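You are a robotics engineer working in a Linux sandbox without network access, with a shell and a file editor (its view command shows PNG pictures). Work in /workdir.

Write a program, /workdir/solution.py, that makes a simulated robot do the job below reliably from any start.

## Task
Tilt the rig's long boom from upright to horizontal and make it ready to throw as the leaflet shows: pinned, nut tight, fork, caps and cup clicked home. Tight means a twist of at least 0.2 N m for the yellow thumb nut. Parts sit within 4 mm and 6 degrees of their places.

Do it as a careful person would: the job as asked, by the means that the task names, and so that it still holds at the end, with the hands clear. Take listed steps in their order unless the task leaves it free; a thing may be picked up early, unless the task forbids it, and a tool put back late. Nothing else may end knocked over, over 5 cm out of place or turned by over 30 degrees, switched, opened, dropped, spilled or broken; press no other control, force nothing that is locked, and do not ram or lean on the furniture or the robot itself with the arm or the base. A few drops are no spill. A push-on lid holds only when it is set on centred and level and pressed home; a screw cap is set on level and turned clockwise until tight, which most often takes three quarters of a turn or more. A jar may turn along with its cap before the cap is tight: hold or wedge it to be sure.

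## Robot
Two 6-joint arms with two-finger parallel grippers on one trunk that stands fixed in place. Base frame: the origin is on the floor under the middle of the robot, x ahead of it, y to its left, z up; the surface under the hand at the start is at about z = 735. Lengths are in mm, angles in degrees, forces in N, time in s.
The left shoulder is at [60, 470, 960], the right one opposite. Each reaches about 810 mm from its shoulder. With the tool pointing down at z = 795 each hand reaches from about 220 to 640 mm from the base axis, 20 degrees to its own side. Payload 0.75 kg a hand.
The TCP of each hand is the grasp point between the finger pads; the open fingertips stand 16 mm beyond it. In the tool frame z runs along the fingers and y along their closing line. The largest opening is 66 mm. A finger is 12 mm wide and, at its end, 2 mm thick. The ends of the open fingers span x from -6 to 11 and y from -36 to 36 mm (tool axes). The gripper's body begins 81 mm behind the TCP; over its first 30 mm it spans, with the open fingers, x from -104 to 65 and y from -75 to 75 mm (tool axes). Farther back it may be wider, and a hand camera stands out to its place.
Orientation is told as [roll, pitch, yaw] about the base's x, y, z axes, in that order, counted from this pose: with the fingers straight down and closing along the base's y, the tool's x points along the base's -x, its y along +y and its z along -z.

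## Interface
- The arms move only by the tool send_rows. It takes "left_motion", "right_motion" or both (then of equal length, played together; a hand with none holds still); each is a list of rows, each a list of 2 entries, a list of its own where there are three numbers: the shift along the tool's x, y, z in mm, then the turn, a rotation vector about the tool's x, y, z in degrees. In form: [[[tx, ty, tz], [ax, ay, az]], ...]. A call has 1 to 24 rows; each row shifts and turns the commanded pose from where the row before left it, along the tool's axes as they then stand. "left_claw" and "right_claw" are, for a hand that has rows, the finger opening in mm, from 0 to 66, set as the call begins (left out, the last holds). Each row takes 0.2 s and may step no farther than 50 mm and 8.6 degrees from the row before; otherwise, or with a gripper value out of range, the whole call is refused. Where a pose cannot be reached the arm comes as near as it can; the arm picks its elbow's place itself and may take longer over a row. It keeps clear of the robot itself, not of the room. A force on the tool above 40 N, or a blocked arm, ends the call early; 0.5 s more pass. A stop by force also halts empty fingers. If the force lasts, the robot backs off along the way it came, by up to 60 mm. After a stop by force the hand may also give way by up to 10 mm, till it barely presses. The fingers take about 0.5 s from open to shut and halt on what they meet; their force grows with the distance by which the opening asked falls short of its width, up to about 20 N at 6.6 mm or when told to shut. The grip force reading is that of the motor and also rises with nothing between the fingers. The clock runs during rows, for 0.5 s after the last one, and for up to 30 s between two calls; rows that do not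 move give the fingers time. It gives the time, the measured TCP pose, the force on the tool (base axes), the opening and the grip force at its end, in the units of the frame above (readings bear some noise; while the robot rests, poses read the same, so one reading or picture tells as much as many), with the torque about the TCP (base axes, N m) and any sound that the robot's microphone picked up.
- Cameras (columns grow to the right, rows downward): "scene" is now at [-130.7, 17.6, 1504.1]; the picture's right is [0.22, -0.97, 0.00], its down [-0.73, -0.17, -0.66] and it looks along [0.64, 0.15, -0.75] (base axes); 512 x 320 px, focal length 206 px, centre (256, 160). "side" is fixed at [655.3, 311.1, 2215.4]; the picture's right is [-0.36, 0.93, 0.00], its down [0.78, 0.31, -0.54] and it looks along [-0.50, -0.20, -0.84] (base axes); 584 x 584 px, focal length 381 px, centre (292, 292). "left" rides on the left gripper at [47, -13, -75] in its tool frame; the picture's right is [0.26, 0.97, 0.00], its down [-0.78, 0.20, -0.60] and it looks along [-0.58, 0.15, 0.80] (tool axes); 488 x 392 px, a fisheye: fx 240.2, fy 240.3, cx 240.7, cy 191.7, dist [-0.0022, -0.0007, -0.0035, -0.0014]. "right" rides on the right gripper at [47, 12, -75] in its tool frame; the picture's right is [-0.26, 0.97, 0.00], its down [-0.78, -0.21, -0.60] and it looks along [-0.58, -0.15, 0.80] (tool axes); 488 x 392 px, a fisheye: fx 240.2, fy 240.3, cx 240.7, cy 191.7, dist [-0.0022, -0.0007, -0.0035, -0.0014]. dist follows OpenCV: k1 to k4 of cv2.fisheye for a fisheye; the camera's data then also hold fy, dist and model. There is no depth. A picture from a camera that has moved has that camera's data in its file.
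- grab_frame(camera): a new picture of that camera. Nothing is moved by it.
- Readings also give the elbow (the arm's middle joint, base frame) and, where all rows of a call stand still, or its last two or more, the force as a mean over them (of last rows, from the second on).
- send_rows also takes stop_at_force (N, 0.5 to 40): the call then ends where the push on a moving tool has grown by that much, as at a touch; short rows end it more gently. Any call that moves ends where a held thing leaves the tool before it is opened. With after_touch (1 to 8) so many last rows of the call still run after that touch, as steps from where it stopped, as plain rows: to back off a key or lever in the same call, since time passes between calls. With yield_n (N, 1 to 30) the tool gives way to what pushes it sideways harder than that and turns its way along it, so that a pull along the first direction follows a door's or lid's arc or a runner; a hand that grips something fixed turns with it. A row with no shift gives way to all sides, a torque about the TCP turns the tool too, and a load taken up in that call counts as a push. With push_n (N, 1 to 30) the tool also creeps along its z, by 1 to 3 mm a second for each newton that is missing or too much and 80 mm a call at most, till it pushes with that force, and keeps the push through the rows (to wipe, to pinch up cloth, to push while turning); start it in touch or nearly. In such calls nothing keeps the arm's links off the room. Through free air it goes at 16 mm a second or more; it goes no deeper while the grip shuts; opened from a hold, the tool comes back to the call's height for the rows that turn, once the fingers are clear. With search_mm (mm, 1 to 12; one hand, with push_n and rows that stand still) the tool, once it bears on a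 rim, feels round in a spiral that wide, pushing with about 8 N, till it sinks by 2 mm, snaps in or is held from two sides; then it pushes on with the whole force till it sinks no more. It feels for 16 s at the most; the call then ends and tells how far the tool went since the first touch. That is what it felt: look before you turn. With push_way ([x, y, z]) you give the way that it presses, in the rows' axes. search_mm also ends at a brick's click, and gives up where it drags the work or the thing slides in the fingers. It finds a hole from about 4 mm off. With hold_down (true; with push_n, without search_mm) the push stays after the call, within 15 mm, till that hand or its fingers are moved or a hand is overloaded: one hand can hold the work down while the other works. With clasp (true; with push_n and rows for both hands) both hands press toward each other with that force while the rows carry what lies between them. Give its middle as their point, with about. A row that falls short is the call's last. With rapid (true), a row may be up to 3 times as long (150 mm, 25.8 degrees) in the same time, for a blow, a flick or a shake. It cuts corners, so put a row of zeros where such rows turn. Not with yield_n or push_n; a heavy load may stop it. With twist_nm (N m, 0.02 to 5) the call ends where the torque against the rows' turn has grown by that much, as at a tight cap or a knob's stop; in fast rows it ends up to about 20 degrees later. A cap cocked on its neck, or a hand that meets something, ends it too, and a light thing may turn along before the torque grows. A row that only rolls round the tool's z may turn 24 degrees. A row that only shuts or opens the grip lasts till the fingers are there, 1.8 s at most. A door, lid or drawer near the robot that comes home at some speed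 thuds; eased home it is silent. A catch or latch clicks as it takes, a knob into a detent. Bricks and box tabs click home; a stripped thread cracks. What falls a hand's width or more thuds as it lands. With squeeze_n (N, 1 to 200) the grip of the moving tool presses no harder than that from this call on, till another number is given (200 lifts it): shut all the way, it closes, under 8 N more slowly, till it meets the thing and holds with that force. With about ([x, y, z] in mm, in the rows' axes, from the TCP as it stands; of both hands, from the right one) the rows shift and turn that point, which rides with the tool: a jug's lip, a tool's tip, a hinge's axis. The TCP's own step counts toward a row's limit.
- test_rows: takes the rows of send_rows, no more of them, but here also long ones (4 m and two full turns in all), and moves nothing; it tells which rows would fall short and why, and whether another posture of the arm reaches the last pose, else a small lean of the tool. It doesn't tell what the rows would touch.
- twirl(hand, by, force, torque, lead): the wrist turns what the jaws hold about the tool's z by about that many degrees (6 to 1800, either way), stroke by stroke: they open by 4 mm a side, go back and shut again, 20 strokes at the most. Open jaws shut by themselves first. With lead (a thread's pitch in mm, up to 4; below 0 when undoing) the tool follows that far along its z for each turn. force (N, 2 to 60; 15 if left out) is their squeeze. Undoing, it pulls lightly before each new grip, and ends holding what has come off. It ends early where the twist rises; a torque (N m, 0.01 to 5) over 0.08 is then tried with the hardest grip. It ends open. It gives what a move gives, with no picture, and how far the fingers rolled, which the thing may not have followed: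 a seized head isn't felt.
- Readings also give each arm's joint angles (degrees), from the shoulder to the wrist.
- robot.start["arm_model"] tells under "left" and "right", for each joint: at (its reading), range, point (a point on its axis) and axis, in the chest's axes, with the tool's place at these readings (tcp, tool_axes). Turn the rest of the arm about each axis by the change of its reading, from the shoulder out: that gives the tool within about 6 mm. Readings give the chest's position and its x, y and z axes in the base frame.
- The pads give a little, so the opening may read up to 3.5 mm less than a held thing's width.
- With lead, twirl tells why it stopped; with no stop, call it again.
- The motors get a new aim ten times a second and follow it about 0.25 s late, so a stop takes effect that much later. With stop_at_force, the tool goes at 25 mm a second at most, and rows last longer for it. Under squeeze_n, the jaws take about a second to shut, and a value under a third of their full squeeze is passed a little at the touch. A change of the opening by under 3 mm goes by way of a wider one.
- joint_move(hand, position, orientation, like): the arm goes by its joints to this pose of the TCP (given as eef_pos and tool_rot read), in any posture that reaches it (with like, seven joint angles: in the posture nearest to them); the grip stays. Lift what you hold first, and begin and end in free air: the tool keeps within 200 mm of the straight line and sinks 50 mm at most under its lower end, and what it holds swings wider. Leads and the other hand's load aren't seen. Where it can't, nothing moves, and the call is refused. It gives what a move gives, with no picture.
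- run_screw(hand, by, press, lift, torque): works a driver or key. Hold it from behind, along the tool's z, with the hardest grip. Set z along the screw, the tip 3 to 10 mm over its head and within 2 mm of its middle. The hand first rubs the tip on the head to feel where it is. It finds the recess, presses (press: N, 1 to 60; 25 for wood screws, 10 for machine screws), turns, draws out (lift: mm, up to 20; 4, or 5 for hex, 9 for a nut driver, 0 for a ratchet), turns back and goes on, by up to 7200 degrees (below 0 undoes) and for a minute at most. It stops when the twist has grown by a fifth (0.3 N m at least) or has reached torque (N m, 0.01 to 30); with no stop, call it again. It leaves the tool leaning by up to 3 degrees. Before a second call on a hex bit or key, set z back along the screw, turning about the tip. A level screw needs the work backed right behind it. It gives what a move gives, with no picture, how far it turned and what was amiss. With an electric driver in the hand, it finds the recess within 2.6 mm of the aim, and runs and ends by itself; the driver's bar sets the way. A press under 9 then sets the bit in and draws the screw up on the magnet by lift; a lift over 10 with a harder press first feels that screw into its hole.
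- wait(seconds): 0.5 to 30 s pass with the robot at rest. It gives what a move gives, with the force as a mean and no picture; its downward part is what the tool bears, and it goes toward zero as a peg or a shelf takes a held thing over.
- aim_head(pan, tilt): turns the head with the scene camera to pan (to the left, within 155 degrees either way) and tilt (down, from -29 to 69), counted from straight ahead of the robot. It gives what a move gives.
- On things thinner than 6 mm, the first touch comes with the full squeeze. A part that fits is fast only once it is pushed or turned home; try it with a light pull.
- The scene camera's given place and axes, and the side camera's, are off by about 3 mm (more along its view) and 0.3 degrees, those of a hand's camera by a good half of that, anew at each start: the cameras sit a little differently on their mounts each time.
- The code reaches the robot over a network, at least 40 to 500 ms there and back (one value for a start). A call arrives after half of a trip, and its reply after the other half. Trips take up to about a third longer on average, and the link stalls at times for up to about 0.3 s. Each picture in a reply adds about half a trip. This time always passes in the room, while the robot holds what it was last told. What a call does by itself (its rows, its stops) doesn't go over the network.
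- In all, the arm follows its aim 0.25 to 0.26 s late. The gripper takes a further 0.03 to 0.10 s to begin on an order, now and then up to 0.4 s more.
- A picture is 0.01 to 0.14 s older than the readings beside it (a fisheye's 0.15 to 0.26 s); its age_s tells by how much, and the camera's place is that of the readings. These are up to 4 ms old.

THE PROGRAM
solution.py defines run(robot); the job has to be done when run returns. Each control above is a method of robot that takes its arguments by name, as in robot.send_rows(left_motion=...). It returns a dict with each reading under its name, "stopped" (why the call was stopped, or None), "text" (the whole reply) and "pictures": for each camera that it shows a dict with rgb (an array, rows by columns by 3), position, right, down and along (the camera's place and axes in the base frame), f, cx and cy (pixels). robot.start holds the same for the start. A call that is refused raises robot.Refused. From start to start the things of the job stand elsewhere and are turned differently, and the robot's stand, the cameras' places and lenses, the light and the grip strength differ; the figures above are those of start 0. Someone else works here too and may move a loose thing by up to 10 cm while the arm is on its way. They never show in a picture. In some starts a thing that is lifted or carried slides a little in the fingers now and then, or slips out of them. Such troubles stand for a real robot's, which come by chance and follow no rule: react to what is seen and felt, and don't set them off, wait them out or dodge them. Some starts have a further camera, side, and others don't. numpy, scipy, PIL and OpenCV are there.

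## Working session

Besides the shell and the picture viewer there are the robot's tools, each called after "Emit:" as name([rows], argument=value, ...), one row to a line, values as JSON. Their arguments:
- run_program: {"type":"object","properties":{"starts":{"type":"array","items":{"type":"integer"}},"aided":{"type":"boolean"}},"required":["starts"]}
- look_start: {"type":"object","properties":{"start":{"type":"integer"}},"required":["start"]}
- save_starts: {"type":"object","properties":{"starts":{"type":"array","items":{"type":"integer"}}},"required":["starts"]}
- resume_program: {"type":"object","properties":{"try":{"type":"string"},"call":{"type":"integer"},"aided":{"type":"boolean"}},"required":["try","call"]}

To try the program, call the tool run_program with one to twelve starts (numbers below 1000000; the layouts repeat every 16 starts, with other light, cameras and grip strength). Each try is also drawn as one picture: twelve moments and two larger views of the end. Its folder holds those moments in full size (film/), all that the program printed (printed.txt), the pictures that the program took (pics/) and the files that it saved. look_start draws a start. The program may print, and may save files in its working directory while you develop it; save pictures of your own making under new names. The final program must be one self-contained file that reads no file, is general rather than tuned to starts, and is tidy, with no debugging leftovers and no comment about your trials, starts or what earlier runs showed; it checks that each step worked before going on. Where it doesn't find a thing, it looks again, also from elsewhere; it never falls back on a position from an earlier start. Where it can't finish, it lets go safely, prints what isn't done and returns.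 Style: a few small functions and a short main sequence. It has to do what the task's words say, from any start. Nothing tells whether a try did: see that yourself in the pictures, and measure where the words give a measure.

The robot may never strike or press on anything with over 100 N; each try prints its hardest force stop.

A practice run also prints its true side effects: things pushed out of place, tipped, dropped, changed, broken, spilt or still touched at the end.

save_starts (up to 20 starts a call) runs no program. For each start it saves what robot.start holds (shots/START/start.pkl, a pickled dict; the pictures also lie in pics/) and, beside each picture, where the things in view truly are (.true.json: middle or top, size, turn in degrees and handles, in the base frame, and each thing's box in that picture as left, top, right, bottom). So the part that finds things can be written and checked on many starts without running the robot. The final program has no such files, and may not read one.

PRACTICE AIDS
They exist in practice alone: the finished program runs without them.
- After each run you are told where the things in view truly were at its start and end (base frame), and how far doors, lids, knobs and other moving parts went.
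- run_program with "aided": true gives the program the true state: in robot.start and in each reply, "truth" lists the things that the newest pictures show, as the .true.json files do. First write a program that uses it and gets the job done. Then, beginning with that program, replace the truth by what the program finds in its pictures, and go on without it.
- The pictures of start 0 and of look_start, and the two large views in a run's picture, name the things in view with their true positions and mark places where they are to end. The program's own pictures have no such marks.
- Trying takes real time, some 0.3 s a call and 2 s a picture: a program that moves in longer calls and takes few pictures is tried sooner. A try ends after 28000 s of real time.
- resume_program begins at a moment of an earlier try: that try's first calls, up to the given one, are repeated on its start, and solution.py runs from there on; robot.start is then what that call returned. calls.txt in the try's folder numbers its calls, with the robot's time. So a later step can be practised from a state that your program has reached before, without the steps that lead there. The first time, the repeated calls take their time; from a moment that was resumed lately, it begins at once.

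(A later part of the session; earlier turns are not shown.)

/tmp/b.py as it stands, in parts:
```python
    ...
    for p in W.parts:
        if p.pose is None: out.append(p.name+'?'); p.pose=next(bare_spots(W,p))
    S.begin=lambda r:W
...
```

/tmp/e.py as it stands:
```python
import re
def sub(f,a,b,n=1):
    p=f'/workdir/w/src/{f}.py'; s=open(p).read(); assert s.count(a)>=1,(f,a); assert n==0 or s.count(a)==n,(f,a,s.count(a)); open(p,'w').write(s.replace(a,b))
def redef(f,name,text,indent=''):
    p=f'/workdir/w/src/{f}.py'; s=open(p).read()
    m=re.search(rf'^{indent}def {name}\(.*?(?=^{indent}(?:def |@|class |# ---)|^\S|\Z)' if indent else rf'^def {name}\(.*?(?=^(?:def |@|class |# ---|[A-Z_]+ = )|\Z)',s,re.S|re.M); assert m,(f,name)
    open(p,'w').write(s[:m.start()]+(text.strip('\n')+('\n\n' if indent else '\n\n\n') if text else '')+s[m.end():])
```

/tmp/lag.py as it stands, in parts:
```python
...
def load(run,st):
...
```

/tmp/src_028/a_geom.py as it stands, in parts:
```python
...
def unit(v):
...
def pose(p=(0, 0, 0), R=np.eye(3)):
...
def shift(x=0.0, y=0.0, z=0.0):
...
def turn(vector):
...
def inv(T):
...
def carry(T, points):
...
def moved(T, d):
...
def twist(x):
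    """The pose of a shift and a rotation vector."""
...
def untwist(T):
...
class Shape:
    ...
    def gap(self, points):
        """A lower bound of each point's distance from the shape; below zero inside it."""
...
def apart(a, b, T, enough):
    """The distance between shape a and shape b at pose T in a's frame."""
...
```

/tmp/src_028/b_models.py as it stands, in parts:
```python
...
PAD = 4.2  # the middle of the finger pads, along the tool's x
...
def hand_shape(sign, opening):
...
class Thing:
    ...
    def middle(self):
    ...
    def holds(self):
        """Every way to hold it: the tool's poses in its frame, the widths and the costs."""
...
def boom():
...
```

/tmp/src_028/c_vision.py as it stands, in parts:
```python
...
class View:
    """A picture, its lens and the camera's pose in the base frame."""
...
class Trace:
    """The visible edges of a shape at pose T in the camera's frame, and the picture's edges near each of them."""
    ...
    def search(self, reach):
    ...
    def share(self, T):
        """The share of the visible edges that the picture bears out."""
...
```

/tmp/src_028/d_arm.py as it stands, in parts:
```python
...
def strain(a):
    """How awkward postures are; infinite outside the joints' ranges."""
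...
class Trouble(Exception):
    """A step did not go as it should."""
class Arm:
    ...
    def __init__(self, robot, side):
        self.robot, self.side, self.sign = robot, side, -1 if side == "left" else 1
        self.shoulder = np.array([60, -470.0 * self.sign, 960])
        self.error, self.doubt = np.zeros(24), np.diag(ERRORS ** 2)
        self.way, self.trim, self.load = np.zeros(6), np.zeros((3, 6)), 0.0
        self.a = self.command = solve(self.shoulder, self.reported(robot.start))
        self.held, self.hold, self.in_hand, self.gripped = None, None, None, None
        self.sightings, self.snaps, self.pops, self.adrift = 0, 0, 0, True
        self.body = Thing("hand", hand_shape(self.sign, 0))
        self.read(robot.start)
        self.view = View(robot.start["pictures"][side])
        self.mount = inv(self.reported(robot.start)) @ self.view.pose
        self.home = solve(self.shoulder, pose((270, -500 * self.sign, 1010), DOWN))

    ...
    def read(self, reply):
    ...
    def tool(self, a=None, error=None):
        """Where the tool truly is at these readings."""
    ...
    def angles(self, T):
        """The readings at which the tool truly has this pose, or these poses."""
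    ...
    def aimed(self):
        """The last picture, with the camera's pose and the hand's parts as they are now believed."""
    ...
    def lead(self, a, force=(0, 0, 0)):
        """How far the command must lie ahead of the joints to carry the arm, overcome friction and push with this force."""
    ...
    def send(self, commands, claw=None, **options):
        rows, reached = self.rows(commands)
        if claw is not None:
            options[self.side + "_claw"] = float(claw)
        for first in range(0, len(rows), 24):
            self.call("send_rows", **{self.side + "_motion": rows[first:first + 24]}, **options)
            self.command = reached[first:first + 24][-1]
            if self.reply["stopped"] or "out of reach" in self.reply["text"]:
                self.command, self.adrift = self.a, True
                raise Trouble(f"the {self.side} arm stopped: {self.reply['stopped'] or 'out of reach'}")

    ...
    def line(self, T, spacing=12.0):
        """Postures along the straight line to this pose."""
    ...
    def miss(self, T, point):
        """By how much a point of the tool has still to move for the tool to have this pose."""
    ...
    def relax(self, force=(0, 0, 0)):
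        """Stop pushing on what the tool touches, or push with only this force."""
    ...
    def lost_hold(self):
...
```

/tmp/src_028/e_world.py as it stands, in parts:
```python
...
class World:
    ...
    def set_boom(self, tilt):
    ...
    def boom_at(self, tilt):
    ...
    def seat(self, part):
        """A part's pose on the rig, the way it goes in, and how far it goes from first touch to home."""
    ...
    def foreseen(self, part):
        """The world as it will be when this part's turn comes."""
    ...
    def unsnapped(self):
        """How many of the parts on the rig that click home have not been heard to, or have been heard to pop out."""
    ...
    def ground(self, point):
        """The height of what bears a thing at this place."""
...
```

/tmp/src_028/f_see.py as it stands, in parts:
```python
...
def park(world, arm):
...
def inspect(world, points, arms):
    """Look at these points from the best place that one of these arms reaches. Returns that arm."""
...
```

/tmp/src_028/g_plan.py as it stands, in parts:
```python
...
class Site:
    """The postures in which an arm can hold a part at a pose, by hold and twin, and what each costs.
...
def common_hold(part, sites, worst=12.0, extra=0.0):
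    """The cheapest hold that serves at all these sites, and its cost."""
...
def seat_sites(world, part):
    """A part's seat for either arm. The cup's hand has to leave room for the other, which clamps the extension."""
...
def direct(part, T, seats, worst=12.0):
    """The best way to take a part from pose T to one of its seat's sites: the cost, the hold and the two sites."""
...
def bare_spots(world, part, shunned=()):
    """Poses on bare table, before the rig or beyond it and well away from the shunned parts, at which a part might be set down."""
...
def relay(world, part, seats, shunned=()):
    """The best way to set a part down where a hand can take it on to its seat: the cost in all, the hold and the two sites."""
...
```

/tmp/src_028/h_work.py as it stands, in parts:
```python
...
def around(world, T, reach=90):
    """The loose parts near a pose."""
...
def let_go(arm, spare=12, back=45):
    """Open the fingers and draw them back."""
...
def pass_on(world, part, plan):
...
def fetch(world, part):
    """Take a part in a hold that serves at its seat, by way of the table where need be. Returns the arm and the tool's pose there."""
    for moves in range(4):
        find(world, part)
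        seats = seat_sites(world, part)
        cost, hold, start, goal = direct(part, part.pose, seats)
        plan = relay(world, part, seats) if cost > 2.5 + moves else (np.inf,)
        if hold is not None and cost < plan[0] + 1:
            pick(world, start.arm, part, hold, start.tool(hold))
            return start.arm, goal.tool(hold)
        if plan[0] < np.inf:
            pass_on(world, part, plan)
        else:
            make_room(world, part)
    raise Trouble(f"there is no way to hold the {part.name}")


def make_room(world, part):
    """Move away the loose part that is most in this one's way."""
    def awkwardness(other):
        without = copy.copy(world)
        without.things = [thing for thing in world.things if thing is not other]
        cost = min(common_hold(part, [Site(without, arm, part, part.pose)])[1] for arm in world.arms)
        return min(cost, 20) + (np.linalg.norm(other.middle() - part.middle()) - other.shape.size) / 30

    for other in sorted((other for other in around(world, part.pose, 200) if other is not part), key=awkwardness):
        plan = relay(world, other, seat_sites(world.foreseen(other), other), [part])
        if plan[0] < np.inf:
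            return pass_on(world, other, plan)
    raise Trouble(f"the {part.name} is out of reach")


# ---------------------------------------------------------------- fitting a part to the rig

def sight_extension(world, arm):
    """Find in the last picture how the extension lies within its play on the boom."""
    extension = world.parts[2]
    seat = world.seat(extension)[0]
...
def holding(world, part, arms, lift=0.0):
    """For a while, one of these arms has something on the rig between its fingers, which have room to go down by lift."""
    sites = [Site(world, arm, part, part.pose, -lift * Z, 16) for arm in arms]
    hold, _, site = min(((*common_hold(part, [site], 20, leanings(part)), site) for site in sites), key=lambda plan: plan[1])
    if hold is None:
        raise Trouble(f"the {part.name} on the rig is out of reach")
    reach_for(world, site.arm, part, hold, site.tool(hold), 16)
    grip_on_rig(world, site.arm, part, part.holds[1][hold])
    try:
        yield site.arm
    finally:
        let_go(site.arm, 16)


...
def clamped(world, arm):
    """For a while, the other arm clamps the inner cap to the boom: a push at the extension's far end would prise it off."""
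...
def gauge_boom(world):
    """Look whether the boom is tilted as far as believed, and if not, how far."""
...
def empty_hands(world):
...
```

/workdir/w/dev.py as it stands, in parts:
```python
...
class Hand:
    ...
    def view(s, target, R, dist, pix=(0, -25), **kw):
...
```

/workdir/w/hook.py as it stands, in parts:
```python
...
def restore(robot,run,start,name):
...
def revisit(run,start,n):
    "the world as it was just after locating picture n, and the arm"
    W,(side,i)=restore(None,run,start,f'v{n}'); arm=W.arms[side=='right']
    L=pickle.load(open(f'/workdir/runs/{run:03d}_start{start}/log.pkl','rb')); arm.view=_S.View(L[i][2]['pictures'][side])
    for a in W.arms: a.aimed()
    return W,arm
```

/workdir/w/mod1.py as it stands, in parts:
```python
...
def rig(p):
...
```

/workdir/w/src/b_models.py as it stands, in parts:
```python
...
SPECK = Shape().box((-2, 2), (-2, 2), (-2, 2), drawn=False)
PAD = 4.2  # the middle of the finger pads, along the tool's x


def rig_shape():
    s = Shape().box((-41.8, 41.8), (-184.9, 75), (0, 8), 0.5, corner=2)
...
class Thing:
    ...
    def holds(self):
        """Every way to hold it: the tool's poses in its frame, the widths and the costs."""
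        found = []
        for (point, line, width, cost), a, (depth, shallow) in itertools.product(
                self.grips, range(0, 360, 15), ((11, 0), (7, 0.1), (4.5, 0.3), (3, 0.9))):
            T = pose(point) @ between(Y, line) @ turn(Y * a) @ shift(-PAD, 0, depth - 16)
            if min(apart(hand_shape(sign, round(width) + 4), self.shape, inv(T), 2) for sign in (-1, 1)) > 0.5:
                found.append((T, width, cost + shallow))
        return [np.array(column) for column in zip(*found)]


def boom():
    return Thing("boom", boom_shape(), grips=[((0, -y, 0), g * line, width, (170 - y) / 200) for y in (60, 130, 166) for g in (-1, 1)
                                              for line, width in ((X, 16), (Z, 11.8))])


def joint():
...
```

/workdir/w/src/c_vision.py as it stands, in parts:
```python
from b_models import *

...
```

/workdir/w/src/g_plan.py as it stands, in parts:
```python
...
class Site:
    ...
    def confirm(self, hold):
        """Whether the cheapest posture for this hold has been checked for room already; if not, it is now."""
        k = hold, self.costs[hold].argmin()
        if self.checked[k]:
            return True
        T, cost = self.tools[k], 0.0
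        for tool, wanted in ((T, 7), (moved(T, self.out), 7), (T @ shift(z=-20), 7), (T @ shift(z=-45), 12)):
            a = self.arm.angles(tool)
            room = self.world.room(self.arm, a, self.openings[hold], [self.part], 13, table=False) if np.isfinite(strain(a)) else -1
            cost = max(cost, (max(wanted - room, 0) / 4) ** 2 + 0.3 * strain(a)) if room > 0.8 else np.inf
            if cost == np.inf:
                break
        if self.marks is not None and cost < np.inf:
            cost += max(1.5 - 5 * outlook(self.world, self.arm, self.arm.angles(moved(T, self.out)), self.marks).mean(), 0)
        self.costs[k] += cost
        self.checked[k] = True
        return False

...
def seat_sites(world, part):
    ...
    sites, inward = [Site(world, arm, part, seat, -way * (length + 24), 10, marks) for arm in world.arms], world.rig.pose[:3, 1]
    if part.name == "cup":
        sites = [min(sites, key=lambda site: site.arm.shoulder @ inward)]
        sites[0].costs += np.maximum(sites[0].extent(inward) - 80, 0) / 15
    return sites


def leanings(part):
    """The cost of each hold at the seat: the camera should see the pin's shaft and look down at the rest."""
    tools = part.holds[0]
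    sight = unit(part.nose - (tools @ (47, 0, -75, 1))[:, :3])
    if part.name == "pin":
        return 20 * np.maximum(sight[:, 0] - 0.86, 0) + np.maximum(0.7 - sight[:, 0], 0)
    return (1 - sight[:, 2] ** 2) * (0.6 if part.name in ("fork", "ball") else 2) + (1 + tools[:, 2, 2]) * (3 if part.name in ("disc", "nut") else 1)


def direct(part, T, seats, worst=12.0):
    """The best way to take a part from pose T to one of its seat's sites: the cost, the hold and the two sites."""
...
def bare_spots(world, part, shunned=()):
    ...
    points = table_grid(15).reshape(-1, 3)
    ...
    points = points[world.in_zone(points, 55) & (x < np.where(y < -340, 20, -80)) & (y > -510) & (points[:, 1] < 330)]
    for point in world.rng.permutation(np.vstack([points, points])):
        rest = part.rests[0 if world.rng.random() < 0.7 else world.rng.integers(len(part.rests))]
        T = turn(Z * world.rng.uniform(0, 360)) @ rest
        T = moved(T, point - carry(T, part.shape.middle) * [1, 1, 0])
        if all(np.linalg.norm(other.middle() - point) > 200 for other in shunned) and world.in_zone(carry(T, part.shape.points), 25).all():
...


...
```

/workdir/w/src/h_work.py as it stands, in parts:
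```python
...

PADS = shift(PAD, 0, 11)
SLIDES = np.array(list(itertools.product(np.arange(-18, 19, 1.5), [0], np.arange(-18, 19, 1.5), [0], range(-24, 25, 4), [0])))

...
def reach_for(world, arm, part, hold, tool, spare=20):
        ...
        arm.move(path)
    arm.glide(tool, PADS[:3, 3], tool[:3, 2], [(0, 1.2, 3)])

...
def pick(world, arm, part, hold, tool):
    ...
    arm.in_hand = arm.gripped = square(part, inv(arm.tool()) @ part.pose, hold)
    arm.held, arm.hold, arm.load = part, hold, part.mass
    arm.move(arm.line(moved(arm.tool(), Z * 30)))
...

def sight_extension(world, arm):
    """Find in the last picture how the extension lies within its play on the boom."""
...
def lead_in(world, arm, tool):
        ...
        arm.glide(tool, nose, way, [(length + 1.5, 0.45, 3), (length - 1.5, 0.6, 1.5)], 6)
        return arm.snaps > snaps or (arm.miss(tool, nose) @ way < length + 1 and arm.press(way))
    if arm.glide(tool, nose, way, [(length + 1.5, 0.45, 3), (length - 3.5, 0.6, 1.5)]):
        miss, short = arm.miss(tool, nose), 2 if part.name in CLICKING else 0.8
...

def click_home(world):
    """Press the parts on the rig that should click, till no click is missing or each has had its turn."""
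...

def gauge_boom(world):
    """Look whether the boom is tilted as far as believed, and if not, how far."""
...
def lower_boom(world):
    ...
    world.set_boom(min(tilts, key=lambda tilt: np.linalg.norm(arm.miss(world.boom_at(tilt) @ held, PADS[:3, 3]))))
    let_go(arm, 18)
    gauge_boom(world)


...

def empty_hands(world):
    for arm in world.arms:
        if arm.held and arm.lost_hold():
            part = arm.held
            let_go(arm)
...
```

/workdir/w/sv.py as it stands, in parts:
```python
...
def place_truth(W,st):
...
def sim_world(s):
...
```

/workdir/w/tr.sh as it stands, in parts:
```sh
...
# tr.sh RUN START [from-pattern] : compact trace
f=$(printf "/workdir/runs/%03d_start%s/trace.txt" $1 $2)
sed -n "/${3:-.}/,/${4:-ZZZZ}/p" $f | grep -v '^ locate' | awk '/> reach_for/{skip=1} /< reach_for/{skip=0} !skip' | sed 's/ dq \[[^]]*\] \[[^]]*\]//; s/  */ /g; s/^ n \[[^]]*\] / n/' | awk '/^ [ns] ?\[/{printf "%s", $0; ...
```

```bash
cd /workdir/w; cat > /tmp/x.py <<'E'
from hook import *
import h_work as S, glob
np.set_printoptions(precision=1,suppress=True,linewidth=170)
for d in sorted(glob.glob('/workdir/runs/02[5-8]_*')):
    run,st=map(int,re.search(r'(\d+)_start(\d+)',d).groups())
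    try: t=open(d+'/trace.txt').read()
    except: continue
    m=re.search(r'##### mount pin(.*?)== end',t,re.S)
    if not m or '> line_up' not in m.group(1): continue
    ns=re.findall(r' feel (\d+)',m.group(1)[m.group(1).index('> line_up'):])[:3]; out=[]
    try: L=pickle.load(open(d+'/log.pkl','rb'))
    except: continue
    for n in ns:
        try: W,(side,i)=restore(None,run,st,f'v{n}')
        except Exception as e: continue
        arm=W.arms[side=='right']; arm.view=S.View(L[i][2]['pictures'][side]); arm.aimed()
        back=S.inv(arm.view.pose); t0=time.time()
        def explained(tilt):
            local=back@W.boom_at(tilt)
            tr=S.Trace(arm.view,W.boom.shape,local,[(W.rig.shape,back@W.rig.pose,0),(W.parts[0].shape,back@W.parts[0].pose,0)],2)
            return (tr.share(local)-.3)*tr.weight.sum()
        T=np.arange(0,60,.5); e=np.array([explained(x) for x in T])
        out.append('%.1f: %.0f | near %.0f far %.0f (%.1fs)'%(T[e.argmax()],e.max(),e[T<=1].max(),e[T>2].max(),time.time()-t0))
    print(run,st,' ; '.join(out))
E
python - < /tmp/x.py
```

```text
25 16 0.0: 138 | near 138 far 8 (1.5s) ; 0.0: 140 | near 140 far 6 (1.0s) ; 0.0: 148 | near 148 far 6 (1.1s)
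25 18 0.0: 128 | near 128 far -7 (1.0s) ; 0.0: 141 | near 141 far -9 (1.0s) ; 0.0: 137 | near 137 far -8 (1.1s)
25 21 0.0: 83 | near 83 far -3 (0.8s) ; 0.0: 121 | near 121 far -4 (0.8s)
25 26 0.0: 142 | near 142 far -7 (1.5s) ; 0.0: 149 | near 149 far -8 (1.1s)
25 27 0.0: 16 | near 16 far 1 (0.9s) ; 0.0: 15 | near 15 far 1 (0.9s)
25 30 0.0: 11 | near 11 far 2 (1.4s) ; 0.0: 11 | near 11 far 3 (1.7s)
27 18 0.0: 128 | near 128 far -8 (1.6s) ; 0.0: 129 | near 129 far -8 (1.8s)
27 21 0.5: 66 | near 66 far -3 (1.5s) ; 0.5: 102 | near 102 far -5 (1.4s)
27 23 0.5: 67 | near 67 far -4 (1.4s) ; 0.5: 109 | near 109 far -5 (1.2s)
27 30 0.0: 129 | near 129 far -10 (1.6s) ; 0.0: 130 | near 130 far -11 (1.6s)
28 20 10.0: 77 | near -47 far 77 (1.7s) ; 10.0: 80 | near -48 far 80 (1.7s) ; 10.0: 95 | near -52 far 95 (1.6s)
28 22 1.0: 134 | near 134 far 32 (1.6s) ; 1.0: 140 | near 140 far 33 (1.6s) ; 1.0: 130 | near 130 far 32 (1.2s)
28 32 0.0: 136 | near 136 far 10 (1.4s) ; 0.0: 138 | near 138 far 6 (1.6s) ; 0.0: 128 | near 128 far 9 (1.6s)
28 34 0.0: 127 | near 127 far -8 (1.5s) ; 0.0: 130 | near 130 far -8 (1.6s)
28 46 0.0: 137 | near 137 far -9 (1.5s) ; 0.0: 149 | near 149 far -9 (1.5s) ; 0.0: 148 | near 148 far -9 (1.4s)
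```

```bash
cd /workdir/w; cat > /tmp/x.py <<'E'
exec(open('/tmp/e.py').read())
redef('d_arm','press','''
    def press(self, way):
        """Push straight along this way, harder and harder, till something clicks. Returns whether it did.

        The shoulder and the elbow stick most, so they are urged on by as much as they fall behind the line.
        """
        start, snaps, urge = self.tool(), self.snaps, np.zeros(6)
        onward = self.angles(moved(start, way)) - self.a
        self.way = np.where(np.abs(onward) > 0.015, np.sign(onward), self.way)
        for force in np.r_[2.5:13:1.3, 13, 13]:
            a = self.angles(moved(start, way * (0.3 - self.miss(start, (PAD, 0, 11)) @ way)))
            urge = np.clip(urge + (a - self.a) * [0, 0.9, 0.5, 0, 0, 0], -1.5, 1.5) * (urge + a - self.a) .__mul__(self.way).__gt__(0)
            self.send([a + self.lead(a, force * way) + urge] * 2)
            if self.snaps > snaps:
                return True
        return False
''','    ')
sub('d_arm','''            urge = np.clip(urge + (a - self.a) * [0, 0.9, 0.5, 0, 0, 0], -1.5, 1.5) * (urge + a - self.a) .__mul__(self.way).__gt__(0)
            self.send([a + self.lead(a, force * way) + urge] * 2)
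''','''            urge = np.clip(urge + (a - self.a) * self.way * [0, 0.9, 0.5, 0, 0, 0], 0, 1.5)
            self.send([a + self.lead(a, force * way) + urge * self.way] * 2)
''')
sub('d_arm','''self.sightings, self.snaps, self.pops, self.adrift = 0, 0, 0, True''','''self.sightings, self.snaps, self.pops, self.stops, self.adrift = 0, 0, 0, 0, True''')
sub('d_arm','''                self.command, self.adrift = self.a, True
                raise Trouble''','''                self.command, self.adrift, self.stops = self.a, True, self.stops + 1
                raise Trouble''')
sub('h_work','''arm.held, arm.hold, arm.load = part, hold, part.mass''','''arm.held, arm.hold, arm.load, arm.stops = part, hold, part.mass, 0''')
sub('h_work','''        if arm.held and arm.lost_hold():
            part''','''        if arm.held and (arm.lost_hold() or arm.stops > 2):
            part''')
sub('h_work','''def empty_hands(world):
''','''def empty_hands(world):
    """Set down what a hand holds, or let go of it where it has slipped away or is stuck."""
''')
sub('h_work','''        return arm.snaps > snaps or (arm.miss(tool, nose) @ way < length + 1 and arm.press(way))
''','''        if arm.snaps > snaps or (arm.miss(tool, nose) @ way < length + 1 and arm.press(way)):
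            return True
        arm.relax()
        return arm.miss(tool, nose) @ way < length / 2
''')
redef('h_work','click_home','''
def press_cup(world, cup):
    arm = seat_sites(world, cup)[0].arm
    park(world, arm)
    with clamped(world, arm), holding(world, cup, [arm], 5):
        arm.press(-Z)


def press_fork(world, fork):
    with holding(world, fork, world.arms, 3) as arm:
        arm.press(-Z)


def click_home(world):
    """Press the parts on the rig that should click, in turn, till no click is missing or each has had its turns."""
    fork, _, _, *caps, cup = world.parts[:6]
    for part in [*caps, cup, *caps, fork] * 2:
        if part.fixed and world.unsnapped() > 0:
            {"cap": pinch, "cup": press_cup, "fork": press_fork}[part.name](world, part)
    world.silent += max(world.unsnapped(), 0)
''')
redef('h_work','gauge_boom','')
sub('h_work','''    let_go(arm, 18)
    gauge_boom(world)
''','''    let_go(arm, 18)
    sight_boom(world, inspect(world, carry(world.rig.pose, world.rig.shape.points[::12] * [1, 1, 0] + 100 * Z), world.arms))
''')
sub('h_work','''def sight_extension(world, arm):''','''def sight_boom(world, arm):
    """Find in the last picture whether the boom is tilted as far as believed, and if not, how far."""
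    back = inv(arm.view.pose)

    def explained(tilt):
        local = back @ world.boom_at(tilt)
        trace = Trace(arm.view, world.boom.shape, local, [(thing.shape, back @ thing.pose, 0) for thing in (world.rig, world.parts[0])], 2)
        return (trace.share(local) - 0.3) * trace.weight.sum()

    tilt = max(np.arange(0, 60, 0.5), key=explained)
    if abs(tilt - world.tilt) > 1.5 and explained(tilt) > max(explained(world.tilt), 0) + 8:
        world.set_boom(tilt)


def sight_extension(world, arm):''')
sub('h_work','''        if part.name == "cup":
            sight_extension(world, arm)
        seat''','''        if part.name == "cup":
            sight_extension(world, arm)
        if part.name == "pin":
            sight_boom(world, arm)
            if world.tilt > 1.5:
                raise Trouble("the boom is not down")
        seat''')
sub('g_plan','''((T, 7), (moved(T, self.out), 7), (T @ shift(z=-20), 7)''','''((T, 7), (moved(T, self.out), 7), (moved(T, self.out / 2), 7), (T @ shift(z=-20), 7)''')
E
python - < /tmp/x.py; grep -n "def press" -A18 src/d_arm.py; cat sv.py | head -60
```

```text
282:    def press(self, way):
283-        """Push straight along this way, harder and harder, till something clicks. Returns whether it did.
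284-
285-        The shoulder and the elbow stick most, so they are urged on by as much as they fall behind the line.
286-        """
287-        start, snaps, urge = self.tool(), self.snaps, np.zeros(6)
288-        onward = self.angles(moved(start, way)) - self.a
289-        self.way = np.where(np.abs(onward) > 0.015, np.sign(onward), self.way)
290-        for force in np.r_[2.5:13:1.3, 13, 13]:
291-            a = self.angles(moved(start, way * (0.3 - self.miss(start, (PAD, 0, 11)) @ way)))
292-            urge = np.clip(urge + (a - self.a) * self.way * [0, 0.9, 0.5, 0, 0, 0], 0, 1.5)
293-            self.send([a + self.lead(a, force * way) + urge * self.way] * 2)
294-            if self.snaps > snaps:
295-                return True
296-        return False
297-
298-    def relax(self, force=(0, 0, 0)):
299-        """Stop pushing on what the tool touches, or push with only this force."""
300-        self.way = np.zeros(6)
import sys; sys.path[:0]=['/workdir/w','/workdir/w/src']
from g_plan import *
from mod1 import tile, draw
import pickle,glob,time,json
np.set_printoptions(precision=1, suppress=True, linewidth=170)
def log(run,s): return pickle.load(open(f'/workdir/runs/{run:03d}_start{s}/log.pkl','rb'))
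def scene(run,s): return View([r for n,k,r in log(run,s) if 'scene' in r.get('pictures',{})][-1]['pictures']['scene'])
PIV=[(509,75),(509,75),(559,125),(459,225),(459,125),(559,175),(509,75),(509,125),(459,125),(509,175),(559,175),(509,225),(509,75),(459,75),(509,175),(509,175)]
def truth(s):
    out={}
    for f in sorted(glob.glob(f'/workdir/shots/{s%16}/pics/*.true.json')):
        for t in json.load(open(f))['things']:
            if 'centre' in t: out[t['name'],tuple(t['centre'])]=t
    return list(out.values())
NAMES={'trigger pin':'pin','boom extension':'extension','throwing ball':'ball','counterweight disc':'disc','fork post':'fork','locking cap':'cap','ball cup':'cup','yellow thumb nut':'nut'}
def true_parts(s,W):
    "truth in the world's frame"
    F=W.rig.pose@shift(-PIV[s%16][0],-PIV[s%16][1],-TABLE)
    return [(NAMES[t['name']],carry(F,t['centre']),t['yaw']) for t in truth(s) if t['name'] in NAMES]
import f_see as S
class Replay:
    "a robot that hands out the logged pictures"
    def __init__(s,L): s.start=L[0][2]; s.L=L
    def grab_frame(s,camera): return s.pic
def replay(run,st):
    "world with fixtures and the located hand views of a run"
    f=f'/tmp/rep{run}_{st}.pkl'; L=log(run,st); R=Replay(L); arms={x:Arm(R,x) for x in ('left','right')}; W=World(list(arms.values()))
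    pics=[(c,p,r) for n,k,r in L if n=='grab_frame' for c,p in r['pictures'].items()]
    try: (W.rig.pose,W.leaflet.pose,W.holder.pose,W.zone),P=pickle.load(open(f,'rb')); W.set_boom(55)
    except Exception:
        find_fixtures(W,View(pics[0][1])); P=[]
        for a in arms.values(): a.learn_mount()
        for c,p,r in pics[1:]:
            if c=='scene': continue
            a=arms[c]; R.pic=r; a.opening=r['state'][c+'_opening']; a.photo(); locate(W,a); P.append((a.view.pose,inv(a.lens()),round(a.opening)))
        pickle.dump(((W.rig.pose,W.leaflet.pose,W.holder.pose,W.zone),P),open(f,'wb'))
    V=[]
    for (c,p,r),(T,B,o) in zip([x for x in pics[1:] if x[0]!='scene'],P):
        v=View(p); v.pose=T; v.fingers=[(finger_shape(o),B,1.0)]; V.append(v)
    return W,V
def place_truth(W,st):
    "set the parts at their true poses"
    free=list(W.parts); F=untwist(W.rig.pose)[5]
    for n,c,yaw in true_parts(st,W):
        p=[q for q in free if q.name==n][0]; free.remove(p); rest=p.rests[0]; y=yaw+F
        if n=='fork': 
            y+=90
            if c[2]<760: rest=p.rests[1]
        if n=='extension': y+=90
        if n=='pin': y+=90
        p.pose=turn(Z*y)@rest; p.pose=moved(p.pose,np.r_[(c-p.middle())[:2],W.ground(c)]); p.merit=.5
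def sim_world(s):
    "a world from the truth, for planning"
    R=Replay([(0,0,pickle.load(open(f'/workdir/shots/{s}/start.pkl','rb')))]); W=World([Arm(R,x) for x in ('left','right')])
    W.rig.pose=shift(*PIV[s],TABLE); W.set_boom(55); W.holder.pose=W.rig.pose@shift(-105,-378,0)
    LF={0:(657,68,-4),1:(660,-166,8),2:(725,134,-13),3:(586,190,4),4:(612,-74,13),5:(700,-20,14),6:(630,12,10),7:(689,-1,5),10:(695,140,-12),11:(610,187,-10)}
    x,y,a=LF.get(s,(PIV[s][0]+130,PIV[s][1]-60,0)); W.leaflet.pose=shift(x,y,TABLE)@turn(Z*a)
    W.zone=ConvexHull([(PIV[s][0]-265,PIV[s][1]+300),(900,PIV[s][1]+300),(900,-750),(PIV[s][0]-265,-750)]).equations
    place_truth(W,s)
    if s==10: p=W.parts[0]; c=p.middle(); p.pose=turn(Z*-97)@p.rests[1]; p.pose=moved(p.pose,np.r_[(c-p.middle())[:2],TABLE])
```

```bash
cd /workdir/w; cat > /tmp/r.py <<'E'
from hook import *
from sv import *
import h_work as S
FIX=pickle.load(open('/workdir/w/fix.pkl','rb'))
rng=np.random.default_rng(0)
K=eval(os.environ.get('K','(0,1,2,3,5,6,9,10)'))
for k in K:
  res=[];t=time.time()
  for s in (3,2,0,4,9,10):
    W=sim_world(s)
    if s in FIX: W.rig.pose,W.leaflet.pose,W.holder.pose,W.zone=FIX[s]; W.set_boom(55); place_truth(W,s)
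    for p in W.parts: p.pose=None
    if k>0:
        W.set_boom(0)
        for p in W.parts[:k]: p.pose,p.fixed=W.seat(p)[0],True
    part=W.parts[k]; seat=S.inv(W.rig.pose)@W.seat(part)[0]; n=0
    while n<8:
        pt=S.carry(W.rig.pose,(rng.normal()*55-20,seat[1,3]+rng.normal()*50,0)); 
        rest=part.rests[1 if k==0 else 0]
        T=S.turn(S.Z*rng.uniform(0,360))@rest; pt[2]=W.ground(pt); T=S.moved(T,pt-S.carry(T,part.shape.middle)*[1,1,0])
        part.pose=None
        if W.gap(part.shape,S.moved(T,S.Z*2),[part],10,table=False)<0.5: continue
        part.pose=T; part.merit=1; n+=1
        c=min(S.common_hold(part,[S.Site(W,a,part,T)])[1] for a in W.arms)
        res.append((c,s,*S.carry(S.inv(W.rig.pose),pt).round()))
  res=np.array(res); print(part.name,'held %.2f'%np.isfinite(res[:,0]).mean(),'rough %.2f'%((res[:,0]>6)&np.isfinite(res[:,0])).mean(),'%.0fs'%(time.time()-t),' '.join('%d:%d,%d'%tuple(r[1:4]) for r in res if not np.isfinite(r[0])),flush=True)
E
python - < /tmp/r.py
```

```text
fork held 0.83 rough 0.04 19s 3:35,-131 2:-31,-122 2:24,-124 9:35,-169 9:-62,-59 9:-31,-129 10:39,-175 10:-26,-117
pin held 0.54 rough 0.00 9s 3:-1,-138 3:80,-86 3:-5,-36 2:24,-161 2:24,-125 2:39,-124 2:-68,-79 0:-21,-152 0:23,-167 0:66,-9 4:-38,-70 4:-14,-163 4:-28,-93 4:0,-158 4:52,-92 4:-53,-31 9:6,-73 9:-26,-134 10:21,-120 10:76,-37 10:111,-90 10:-30,-119
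extension held 0.83 rough 0.02 40s 3:28,-150 2:17,-127 2:-20,-183 2:-36,-92 0:-4,-149 10:25,-183 10:32,-117 10:6,-153
cap held 0.75 rough 0.00 44s 3:79,-203 3:51,-125 3:-11,-72 3:71,-218 2:21,-133 2:54,-166 0:42,-137 0:23,-170 10:6,-133 10:-27,-203 10:16,-67 10:-3,-129
cup held 0.94 rough 0.00 22s 3:47,-244 0:59,-211 0:7,-211
disc held 0.96 rough 0.00 14s 2:110,-5 0:99,15
nut held 0.96 rough 0.00 20s 0:70,-36 10:61,76
ball held 0.88 rough 0.00 24s 3:54,-197 3:49,-246 2:63,-261 9:78,-230 9:73,-203 10:14,-172
```

```bash
cd /workdir/w; cat > /tmp/x.py <<'E'
exec(open('/tmp/e.py').read())
sub('b_models','''PAD = 4.2  # the middle of the finger pads, along the tool's x
''','''PAD = 4.2  # the middle of the finger pads, along the tool's x
PADS = shift(PAD, 0, 11)
ASKEW = 7  # the cost of a hold in which the pads do not lie flat on the part; it serves only to get that out of a corner
''')
sub('h_work','''PADS = shift(PAD, 0, 11)
''','')
sub('d_arm','(PAD, 0, 11)','PADS[:3, 3]')
sub('b_models','''                found.append((T, width, cost + shallow))
''','''                found.append((T, width, cost + shallow))
        skews = [PADS @ turn((a, 0, b)) @ inv(PADS) for a, b in itertools.product((-20, 0, 20), repeat=2) if a or b]
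        found += [(T @ skew, width + 2.5, cost + ASKEW) for T, width, cost in found for skew in skews if not self.round and not self.fixed]
''')
E
python - < /tmp/x.py; K='(0,1,2)' python - < /tmp/r.py
```

```text
fork held 0.96 rough 0.17 32s 2:24,-124 9:-62,-59
pin held 0.69 rough 0.15 23s 3:-1,-138 3:80,-86 3:-5,-36 2:24,-161 2:24,-125 2:39,-124 0:66,-9 4:52,-92 4:-53,-31 9:6,-73 9:-26,-134 10:21,-120 10:76,-37 10:111,-90 10:-30,-119
extension held 0.92 rough 0.10 81s 3:28,-150 10:25,-183 10:32,-117 10:6,-153
```

```bash
cd /workdir/w; cat > /tmp/x.py <<'E'
exec(open('/tmp/e.py').read())
sub('b_models','''        skews = [PADS @ turn((a, 0, b)) @ inv(PADS) for a, b in itertools.product((-20, 0, 20), repeat=2) if a or b]
        found += [(T @ skew, width + 2.5, cost + ASKEW) for T, width, cost in found for skew in skews if not self.round and not self.fixed]
        return [np.array(column) for column in zip(*found)]
''','''        return [np.array(column) for column in zip(*found)]

    def allow_askew(self):
        """Add holds in which the pads do not lie flat on it."""
        skews = [PADS @ turn((a, 0, b)) @ inv(PADS) for a, b in itertools.product((-20, 0, 20), repeat=2) if a or b]
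        tools, widths, costs = self.holds
        self.holds = [np.concatenate(column) for column in zip(self.holds, *[(tools @ skew, widths + 2.5, costs + ASKEW) for skew in skews])]
''')
sub('b_models','''ASKEW = 7  # the cost of a hold in which the pads do not lie flat on the part; it serves only to get that out of a corner
''','''ASKEW = 5  # the cost of a crooked hold, which serves only to get a part out of a corner
''')
redef('g_plan','leanings','''
def leanings(part):
    """The cost of each hold at the seat: the camera should see the pin's shaft and look down at the rest."""
    tools, barred = part.holds[0], np.where(part.holds[2] < ASKEW, 0, np.inf)
    sight = unit(part.nose - (tools @ (47, 0, -75, 1))[:, :3])
    if part.name == "pin":
        return barred + 20 * np.maximum(sight[:, 0] - 0.86, 0) + np.maximum(0.7 - sight[:, 0], 0)
    aslant, leaning = 1 - sight[:, 2] ** 2, 1 + tools[:, 2, 2]
    return barred + aslant * (0.6 if part.name in ("fork", "ball") else 2) + leaning * (3 if part.name in ("disc", "nut") else 1)
''')
redef('h_work','make_room','''
def make_room(world, part):
    """Move away the loose part that is most in this one's way. Where only the rig is, make do with a crooked hold."""
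    def cost_without(others):
        without = copy.copy(world)
        without.things = [thing for thing in world.things if thing not in others]
        return min(common_hold(part, [Site(without, arm, part, part.pose)])[1] for arm in world.arms)

    def rank(other):
        return min(cost_without([other]), 20) + (np.linalg.norm(other.middle() - part.middle()) - other.shape.size) / 30

    others = [other for other in around(world, part.pose, 200) if other is not part]
    for other in sorted(others, key=rank) if cost_without(others) < np.inf else ():
        plan = relay(world, other, seat_sites(world.foreseen(other), other), [part])
        if plan[0] < np.inf:
            return pass_on(world, other, plan)
    if part.holds[2].max() >= ASKEW:
        raise Trouble(f"the {part.name} is out of reach")
    part.allow_askew()
''')
E
python - < /tmp/x.py; cat > /tmp/x.py <<'E'
from hook import *
import h_work as S
np.set_printoptions(precision=1,suppress=True,linewidth=170)
W,arm=revisit(28,19,17); f=W.parts[0]; print(S.untwist(f.pose),f.holds[2].max())
t=time.time(); S.make_room(W,f); print(len(f.holds[0]),time.time()-t)
seats=S.seat_sites(W,f); print(S.direct(f,f.pose,seats)[0]); p=S.relay(W,f,seats); print(p[0],p[1],time.time()-t)
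if p[1] is not None: print(p[2].arm.side,S.untwist(p[2].tool(p[1])),p[2].arm.angles(p[2].tool(p[1])),S.untwist(p[3].pose))
E
python - < /tmp/x.py
```

```text
[516.9 142.  744.   90.    1.1   1.1] 1.4
3852 0.2731657028198242
inf
inf None 2.932556390762329
```

```bash
cd /workdir/w; cat > /tmp/x.py <<'E'
from hook import *
import h_work as S
np.set_printoptions(precision=1,suppress=True,linewidth=170)
W,arm=revisit(28,19,17); f=W.parts[0]; f.allow_askew(); print(S.untwist(W.leaflet.pose),S.untwist(W.rig.pose))
for arm in W.arms:
    s=S.Site(W,arm,f,f.pose); c=s.costs+f.holds[2][:,None]; idx=np.argwhere(np.isfinite(c)); print(arm.side,len(idx))
    rows=[]
    for h,k in idx:
        T=s.tools[h,k]; hand=S.hand_shape(arm.sign,round(s.openings[h]))
        g=[min(S.apart(hand,t.shape,S.inv(TT)@t.pose,20) for TT in (T,S.moved(T,S.Z*30),T@S.shift(z=-45))) for t in (W.rig,W.boom,W.leaflet)]
        rows.append((min(g),*g,c[h,k],*T[:3,3],*T[:3,2]))
    rows=np.array(sorted(rows,reverse=True)); print(rows[:8])
    print(S.common_hold(f,[s],30))
E
python - < /tmp/x.py
```

```text
[587.3 197.1 735.    0.    0.    4.3] [458.5 224.9 735.    0.    0.   -0.2]
left 64
[[ -0.8  -0.8   8.8  20.    6.5 520.3  61.6 757.6   0.   -0.3  -1. ]
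 [ -1.5  -1.5   4.6  20.    5.9 519.6  89.6 757.6   0.   -0.3  -1. ]
 [ -2.   -2.   13.   20.    7.4 519.5  94.  757.   -0.    0.   -1. ]
 [ -2.   -2.   18.7  20.    2.3 518.1  94.2 757.   -0.    0.   -1. ]
 [ -2.   -2.   18.7  20.    1.5 518.1  94.2 753.   -0.    0.   -1. ]
 [ -2.3  -2.3  17.5  20.    0.8 519.4  43.1 756.1   0.   -0.5  -0.9]
 [ -2.4  -2.4  16.4  20.    1.4 519.1  53.2 750.3   0.   -0.7  -0.7]
 [ -2.5  -2.5  16.6  20.    1.4 519.3  47.3 756.2   0.   -0.7  -0.7]]
(None, inf)
right 8
[[ -2.8  -2.8  20.   20.    6.9 516.7  56.3 756.2   0.3   0.6  -0.7]
 [ -2.8  -2.8  20.   20.    7.6 517.3  35.3 756.2   0.3   0.6  -0.7]
 [ -2.9  -2.9  20.   20.    6.3 516.7  57.4 755.2   0.3   0.6  -0.7]
 [ -2.9  -2.9  20.   20.    7.  517.2  36.4 755.2   0.3   0.6  -0.7]
 [ -3.3  -3.3  20.   20.    7.7 514.6  30.  750.3   0.3   0.6  -0.7]
 [ -3.3  -3.3  20.   20.    7.1 514.1  51.  750.3   0.3   0.6  -0.7]
 [ -3.3  -3.3  20.   20.    7.1 514.6  31.1 749.2   0.3   0.6  -0.7]
 [ -3.3  -3.3  20.   20.    6.5 514.   52.1 749.2   0.3   0.6  -0.7]]
(None, inf)
```

```bash
cd /workdir/w; cat > /tmp/x.py <<'E'
exec(open('/tmp/e.py').read())
redef('b_models','allow_askew','''
    def allow_askew(self):
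        """Add holds that are shallow, off the middle and turned, as far as the fingertips still close on it."""
        rng, found = np.random.default_rng(0), list(zip(*self.holds))
        for T, width, cost in found * (3 if self.round else 16):
            T = T @ PADS @ twist(rng.uniform((0, -6, -6, -20, 0, -20), (0, 6, 0, 20, 0, 20)) * rng.integers(2, size=6)) @ inv(PADS)
            if self.shape.gap(carry(T, [(PAD, 0, 14)]))[0] < -1:
                found.append((T, width + 2, cost + ASKEW))
        self.holds = [np.array(column) for column in zip(*found)]
''','    ')
E
python - < /tmp/x.py; tail -45 src/b_models.py | head -30; cat > /tmp/x.py <<'E'
from hook import *
import h_work as S
np.set_printoptions(precision=1,suppress=True,linewidth=170)
W,arm=revisit(28,19,17); f=W.parts[0]; print(S.untwist(f.pose),f.holds[2].max())
t=time.time(); S.make_room(W,f); print(len(f.holds[0]),time.time()-t)
seats=S.seat_sites(W,f); print(S.direct(f,f.pose,seats)[0]); p=S.relay(W,f,seats); print(p[0],p[1],time.time()-t)
if p[1] is not None: print(p[2].arm.side,S.untwist(p[2].tool(p[1])),p[2].arm.angles(p[2].tool(p[1])),S.untwist(p[3].pose))
E
python - < /tmp/x.py; sed -i 's/    part=W.parts\[k\]; seat/    part=W.parts[k]; part.allow_askew(); seat/' /tmp/r.py; K='(0,1,2,3)' python - < /tmp/r.py
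```

```text
        for (point, line, width, cost), a, (depth, shallow) in itertools.product(
                self.grips, range(0, 360, 15), ((11, 0), (7, 0.1), (4.5, 0.3), (3, 0.9))):
            T = pose(point) @ between(Y, line) @ turn(Y * a) @ shift(-PAD, 0, depth - 16)
            if min(apart(hand_shape(sign, round(width) + 4), self.shape, inv(T), 2) for sign in (-1, 1)) > 0.5:
                found.append((T, width, cost + shallow))
        return [np.array(column) for column in zip(*found)]

    def allow_askew(self):
        """Add holds that are shallow, off the middle and turned, as far as the fingertips still close on it."""
        rng, found = np.random.default_rng(0), list(zip(*self.holds))
        for T, width, cost in found * (3 if self.round else 16):
            T = T @ PADS @ twist(rng.uniform((0, -6, -6, -20, 0, -20), (0, 6, 0, 20, 0, 20)) * rng.integers(2, size=6)) @ inv(PADS)
            if self.shape.gap(carry(T, [(PAD, 0, 14)]))[0] < -1:
                found.append((T, width + 2, cost + ASKEW))
        self.holds = [np.array(column) for column in zip(*found)]

def boom():
    return Thing("boom", boom_shape(), grips=[((0, -y, 0), g * line, width, (170 - y) / 200) for y in (60, 130, 166) for g in (-1, 1)
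                                              for line, width in ((X, 16), (Z, 11.8))])


def joint():
    """The boom with the extension and a cap on it, as something to pinch from below and above."""
    return Thing("joint", SPECK, twins=[turn(Y * a) for a in (0, -10, 10)], grips=[((-3, 0, 0), g * Z, 36, 0) for g in (-1, 1)])


def kit():
    """The loose parts, in the leaflet's order."""
    spun = [turn(Z * a) for a in range(0, 360, 15)]
    side, over = turn(X * 90), turn(X * 180)
[516.9 142.  744.   90.    1.1   1.1] 1.4
5550 1.3102993965148926
inf
inf None 4.3661816120147705
fork held 1.00 rough 0.12 51s 
pin held 0.75 rough 0.08 44s 3:-1,-138 3:-5,-36 2:24,-161 2:24,-125 2:39,-124 0:66,-9 4:52,-92 9:6,-73 9:-26,-134 10:76,-37 10:111,-90 10:-30,-119
extension held 0.92 rough 0.06 161s 3:28,-150 10:25,-183 10:32,-117 10:6,-153
cap held 0.79 rough 0.04 73s 3:79,-203 3:51,-125 3:-11,-72 3:71,-218 2:21,-133 2:54,-166 0:42,-137 10:6,-133 10:16,-67 10:-3,-129
```

```bash
cd /workdir/w; cat > /tmp/x.py <<'E'
from hook import *
import h_work as S
np.set_printoptions(precision=1,suppress=True,linewidth=170)
W,arm=revisit(28,19,17); f=W.parts[0]; f.allow_askew()
for arm in W.arms:
    s=S.Site(W,arm,f,f.pose); c=s.costs+f.holds[2][:,None]; idx=np.argwhere(np.isfinite(c)); print(arm.side,len(idx))
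    rows=[]
    for h,k in idx:
        T=s.tools[h,k]; hand=S.hand_shape(arm.sign,round(s.openings[h]))
        g=[min(S.apart(hand,t.shape,S.inv(TT)@t.pose,20) for TT in (T,S.moved(T,S.Z*30),T@S.shift(z=-45))) for t in (W.rig,W.boom,W.leaflet)]
        rows.append((min(g),*g,c[h,k],*T[:3,3],*T[:3,2],*[S.strain(arm.angles(TT)) for TT in (S.moved(T,S.Z*30),T@S.shift(z=-45))]))
    rows=np.array(sorted(rows,reverse=True)); print(rows[:8])
    print(S.common_hold(f,[s],30))
E
python - < /tmp/x.py
```

```text
left 336
[[  3.6   3.6  18.7  20.    7.3 518.1  94.2 762.6  -0.    0.   -1.    1.4   1.6]
 [  3.    3.    4.4  20.    6.  516.8  75.1 758.3  -0.1  -0.5  -0.9   0.    0. ]
 [  2.6   2.6  14.3  20.    6.9 513.6  94.1 761.6  -0.    0.   -1.    1.    1.1]
 [  2.4   2.4   8.   20.    5.9 518.2  90.9 763.4   0.   -0.3  -1.    0.    0. ]
 [  2.2   2.2   5.9  20.    5.9 518.   98.9 761.    0.   -0.3  -1.    0.    0. ]
 [  2.    2.    6.8  20.    6.3 513.1  94.1 761.   -0.    0.   -1.    1.    1.1]
 [  1.9   1.9   7.1  20.    5.9 517.8  98.7 760.4   0.   -0.3  -1.    0.    0. ]
 [  1.8   1.8   8.9  20.    5.8 519.5  62.3 760.5   0.   -0.3  -1.    0.4   0.1]]
(np.int64(4590), np.float64(9.583510836679586))
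right 0
[]
(None, inf)
```

```bash
cd /workdir/w; cat > /tmp/x.py <<'E'
exec(open('/tmp/e.py').read())
sub('b_models','ASKEW = 5 ','ASKEW = 3 ')
sub('b_models','''        self.holds = [np.array(column) for column in zip(*found)]

def boom''','''        self.holds = [np.array(column) for column in zip(*found)]


def boom''')
sub('g_plan','''    for point in world.rng.permutation(np.vstack([points, points])):
        rest = part.rests[0 if world.rng.random() < 0.7 else world.rng.integers(len(part.rests))]
        T = turn(Z * world.rng.uniform(0, 360)) @ rest
''','''    rests = part.rests + part.rests[:1] * 4 + [max(part.rests, key=lambda rest: rest[2, :3] @ part.pose[2, :3])] * 3
    for point in world.rng.permutation(np.vstack([points, points])):
        T = turn(Z * world.rng.uniform(0, 360)) @ rests[world.rng.integers(len(rests))]
''')
E
python - < /tmp/x.py; cat > /tmp/x.py <<'E'
from hook import *
import h_work as S
np.set_printoptions(precision=1,suppress=True,linewidth=170)
W,arm=revisit(28,19,17); f=W.parts[0]
t=time.time(); S.make_room(W,f); print(len(f.holds[0]),time.time()-t)
seats=S.seat_sites(W,f); print(S.direct(f,f.pose,seats)[0])
for _ in range(3):
  p=S.relay(W,f,seats); print(p[0],p[1],time.time()-t)
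  if p[1] is not None: print(p[2].arm.side,S.untwist(p[2].tool(p[1])),p[2].arm.angles(p[2].tool(p[1])),S.untwist(p[3].pose))
E
python - < /tmp/x.py; sed -i "s/        if p.pose is None: out.append(p.name+'?'); p.pose=next(bare_spots(W,p))/        if p.pose is None: out.append(p.name+'?'); p.pose=SAME; p.pose=next(bare_spots(W,p))/" /tmp/b.py; (L='range(8)' python - < /tmp/b.py > /tmp/b1.txt 2>&1 &  L='range(8,16)' python - < /tmp/b.py > /tmp/b2.txt 2>&1; wait); cat /tmp/b1.txt /tmp/b2.txt | cut -c1-250
```

```text
5550 2.265843152999878
inf
inf None 5.4302356243133545
inf None 8.49187159538269
inf None 11.455060958862305
0 dis>r(320, -90) cap>l(400, 60) cap>l(380, 80) OK 68s
1 cup>l(400, -60) OK 42s
2 cap? cap>l(420, 30) OK 25s
3 cap>l(350, 260) OK 49s
4 pin>r(470, -280) OK 33s
5 for>r(380, 60) cap>l(420, -40) OK 52s
6 bal>r(320, -360) for>l(380, 60) pin>r(470, -370) cap>l(420, 40) OK 57s
7 ext>r(350, -420) OK 33s
8 cap>r(340, -20) OK 48s
9 pin>r(320, 60) OK 46s
10 bal>r(530, -280) !cap was hemmed in. cap>r(400, 60) for>r(460, 60) ext>r(410, -380) OK 57s
11 for>r(350, 30) ext>r(320, 50) cup>l(300, 40) OK 53s
12 pin>r(320, -330) cap>l(360, 0) OK 36s
13 OK 46s
14 cap? dis>r(360, -60) bal>r(520, -270) for>r(320, -100) pin>r(300, 50) OK 41s
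15 pin>r(350, -40) OK 26s
```

```bash
cd /workdir/w; cat > /tmp/x.py <<'E'
from hook import *
import h_work as S, itertools
np.set_printoptions(precision=1,suppress=True,linewidth=170)
W,arm=revisit(28,19,17); f=W.parts[0]; f.allow_askew(); arm=W.arms[0]
st=S.Site(W,arm,f,f.pose); h,c=S.common_hold(f,[st],30); print(h,c,f.holds[2][h],st.costs[h],S.untwist(st.tool(h)))
for T in itertools.islice(S.bare_spots(W,f),14):
    g=S.Site(W,arm,f,T,spare=12); print(S.untwist(T).round(),T[2,:3].round(1),g.costs[h],S.common_hold(f,(st,g),30))
E
python - < /tmp/x.py
```

```text
4590 7.583510836679586 4.0 [inf 3.6] [ 516.8   75.1  758.3  108.2 -108.5   23.9]
[ 455. -285.  735.    0.    0.  -10.] [0. 0. 1.] [inf inf] (None, inf)
[ 470. -195.  735.   -0.   -0. -143.] [0. 0. 1.] [inf inf] (None, inf)
[ 320. -270.  735.    0.    0.  -86.] [0. 0. 1.] [inf inf] (None, inf)
[ 504. -181.  744.   86.  -29.  -29.] [0. 1. 0.] [inf inf] (None, inf)
[ 425. -207.  744.   83.   42.   42.] [0. 1. 0.] [inf inf] (None, inf)
[ 440. -240.  735.    0.    0.  135.] [0. 0. 1.] [inf inf] (None, inf)
[ 455. -210.  735.   -0.   -0. -140.] [0. 0. 1.] [inf inf] (None, inf)
[ 440. -165.  735.    0.    0.   31.] [0. 0. 1.] [inf inf] (None, inf)
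[290.  75. 735.   0.   0.   2.] [0. 0. 1.] [inf inf] (None, inf)
[476. -80. 743.  68.  61. -78.] [-1.   0.   0.1] [inf inf] (None, inf)
[ 479. -220.  744.   10. -122. -122.] [0. 1. 0.] [inf inf] (None, inf)
[290. 225. 735.   0.   0.  80.] [0. 0. 1.] [inf inf] (None, inf)
[ 445. -280.  744.   11.  122.  122.] [0. 1. 0.] [inf inf] (None, inf)
[ 455. -225.  735.    0.    0.  -79.] [0. 0. 1.] [inf inf] (None, inf)
```

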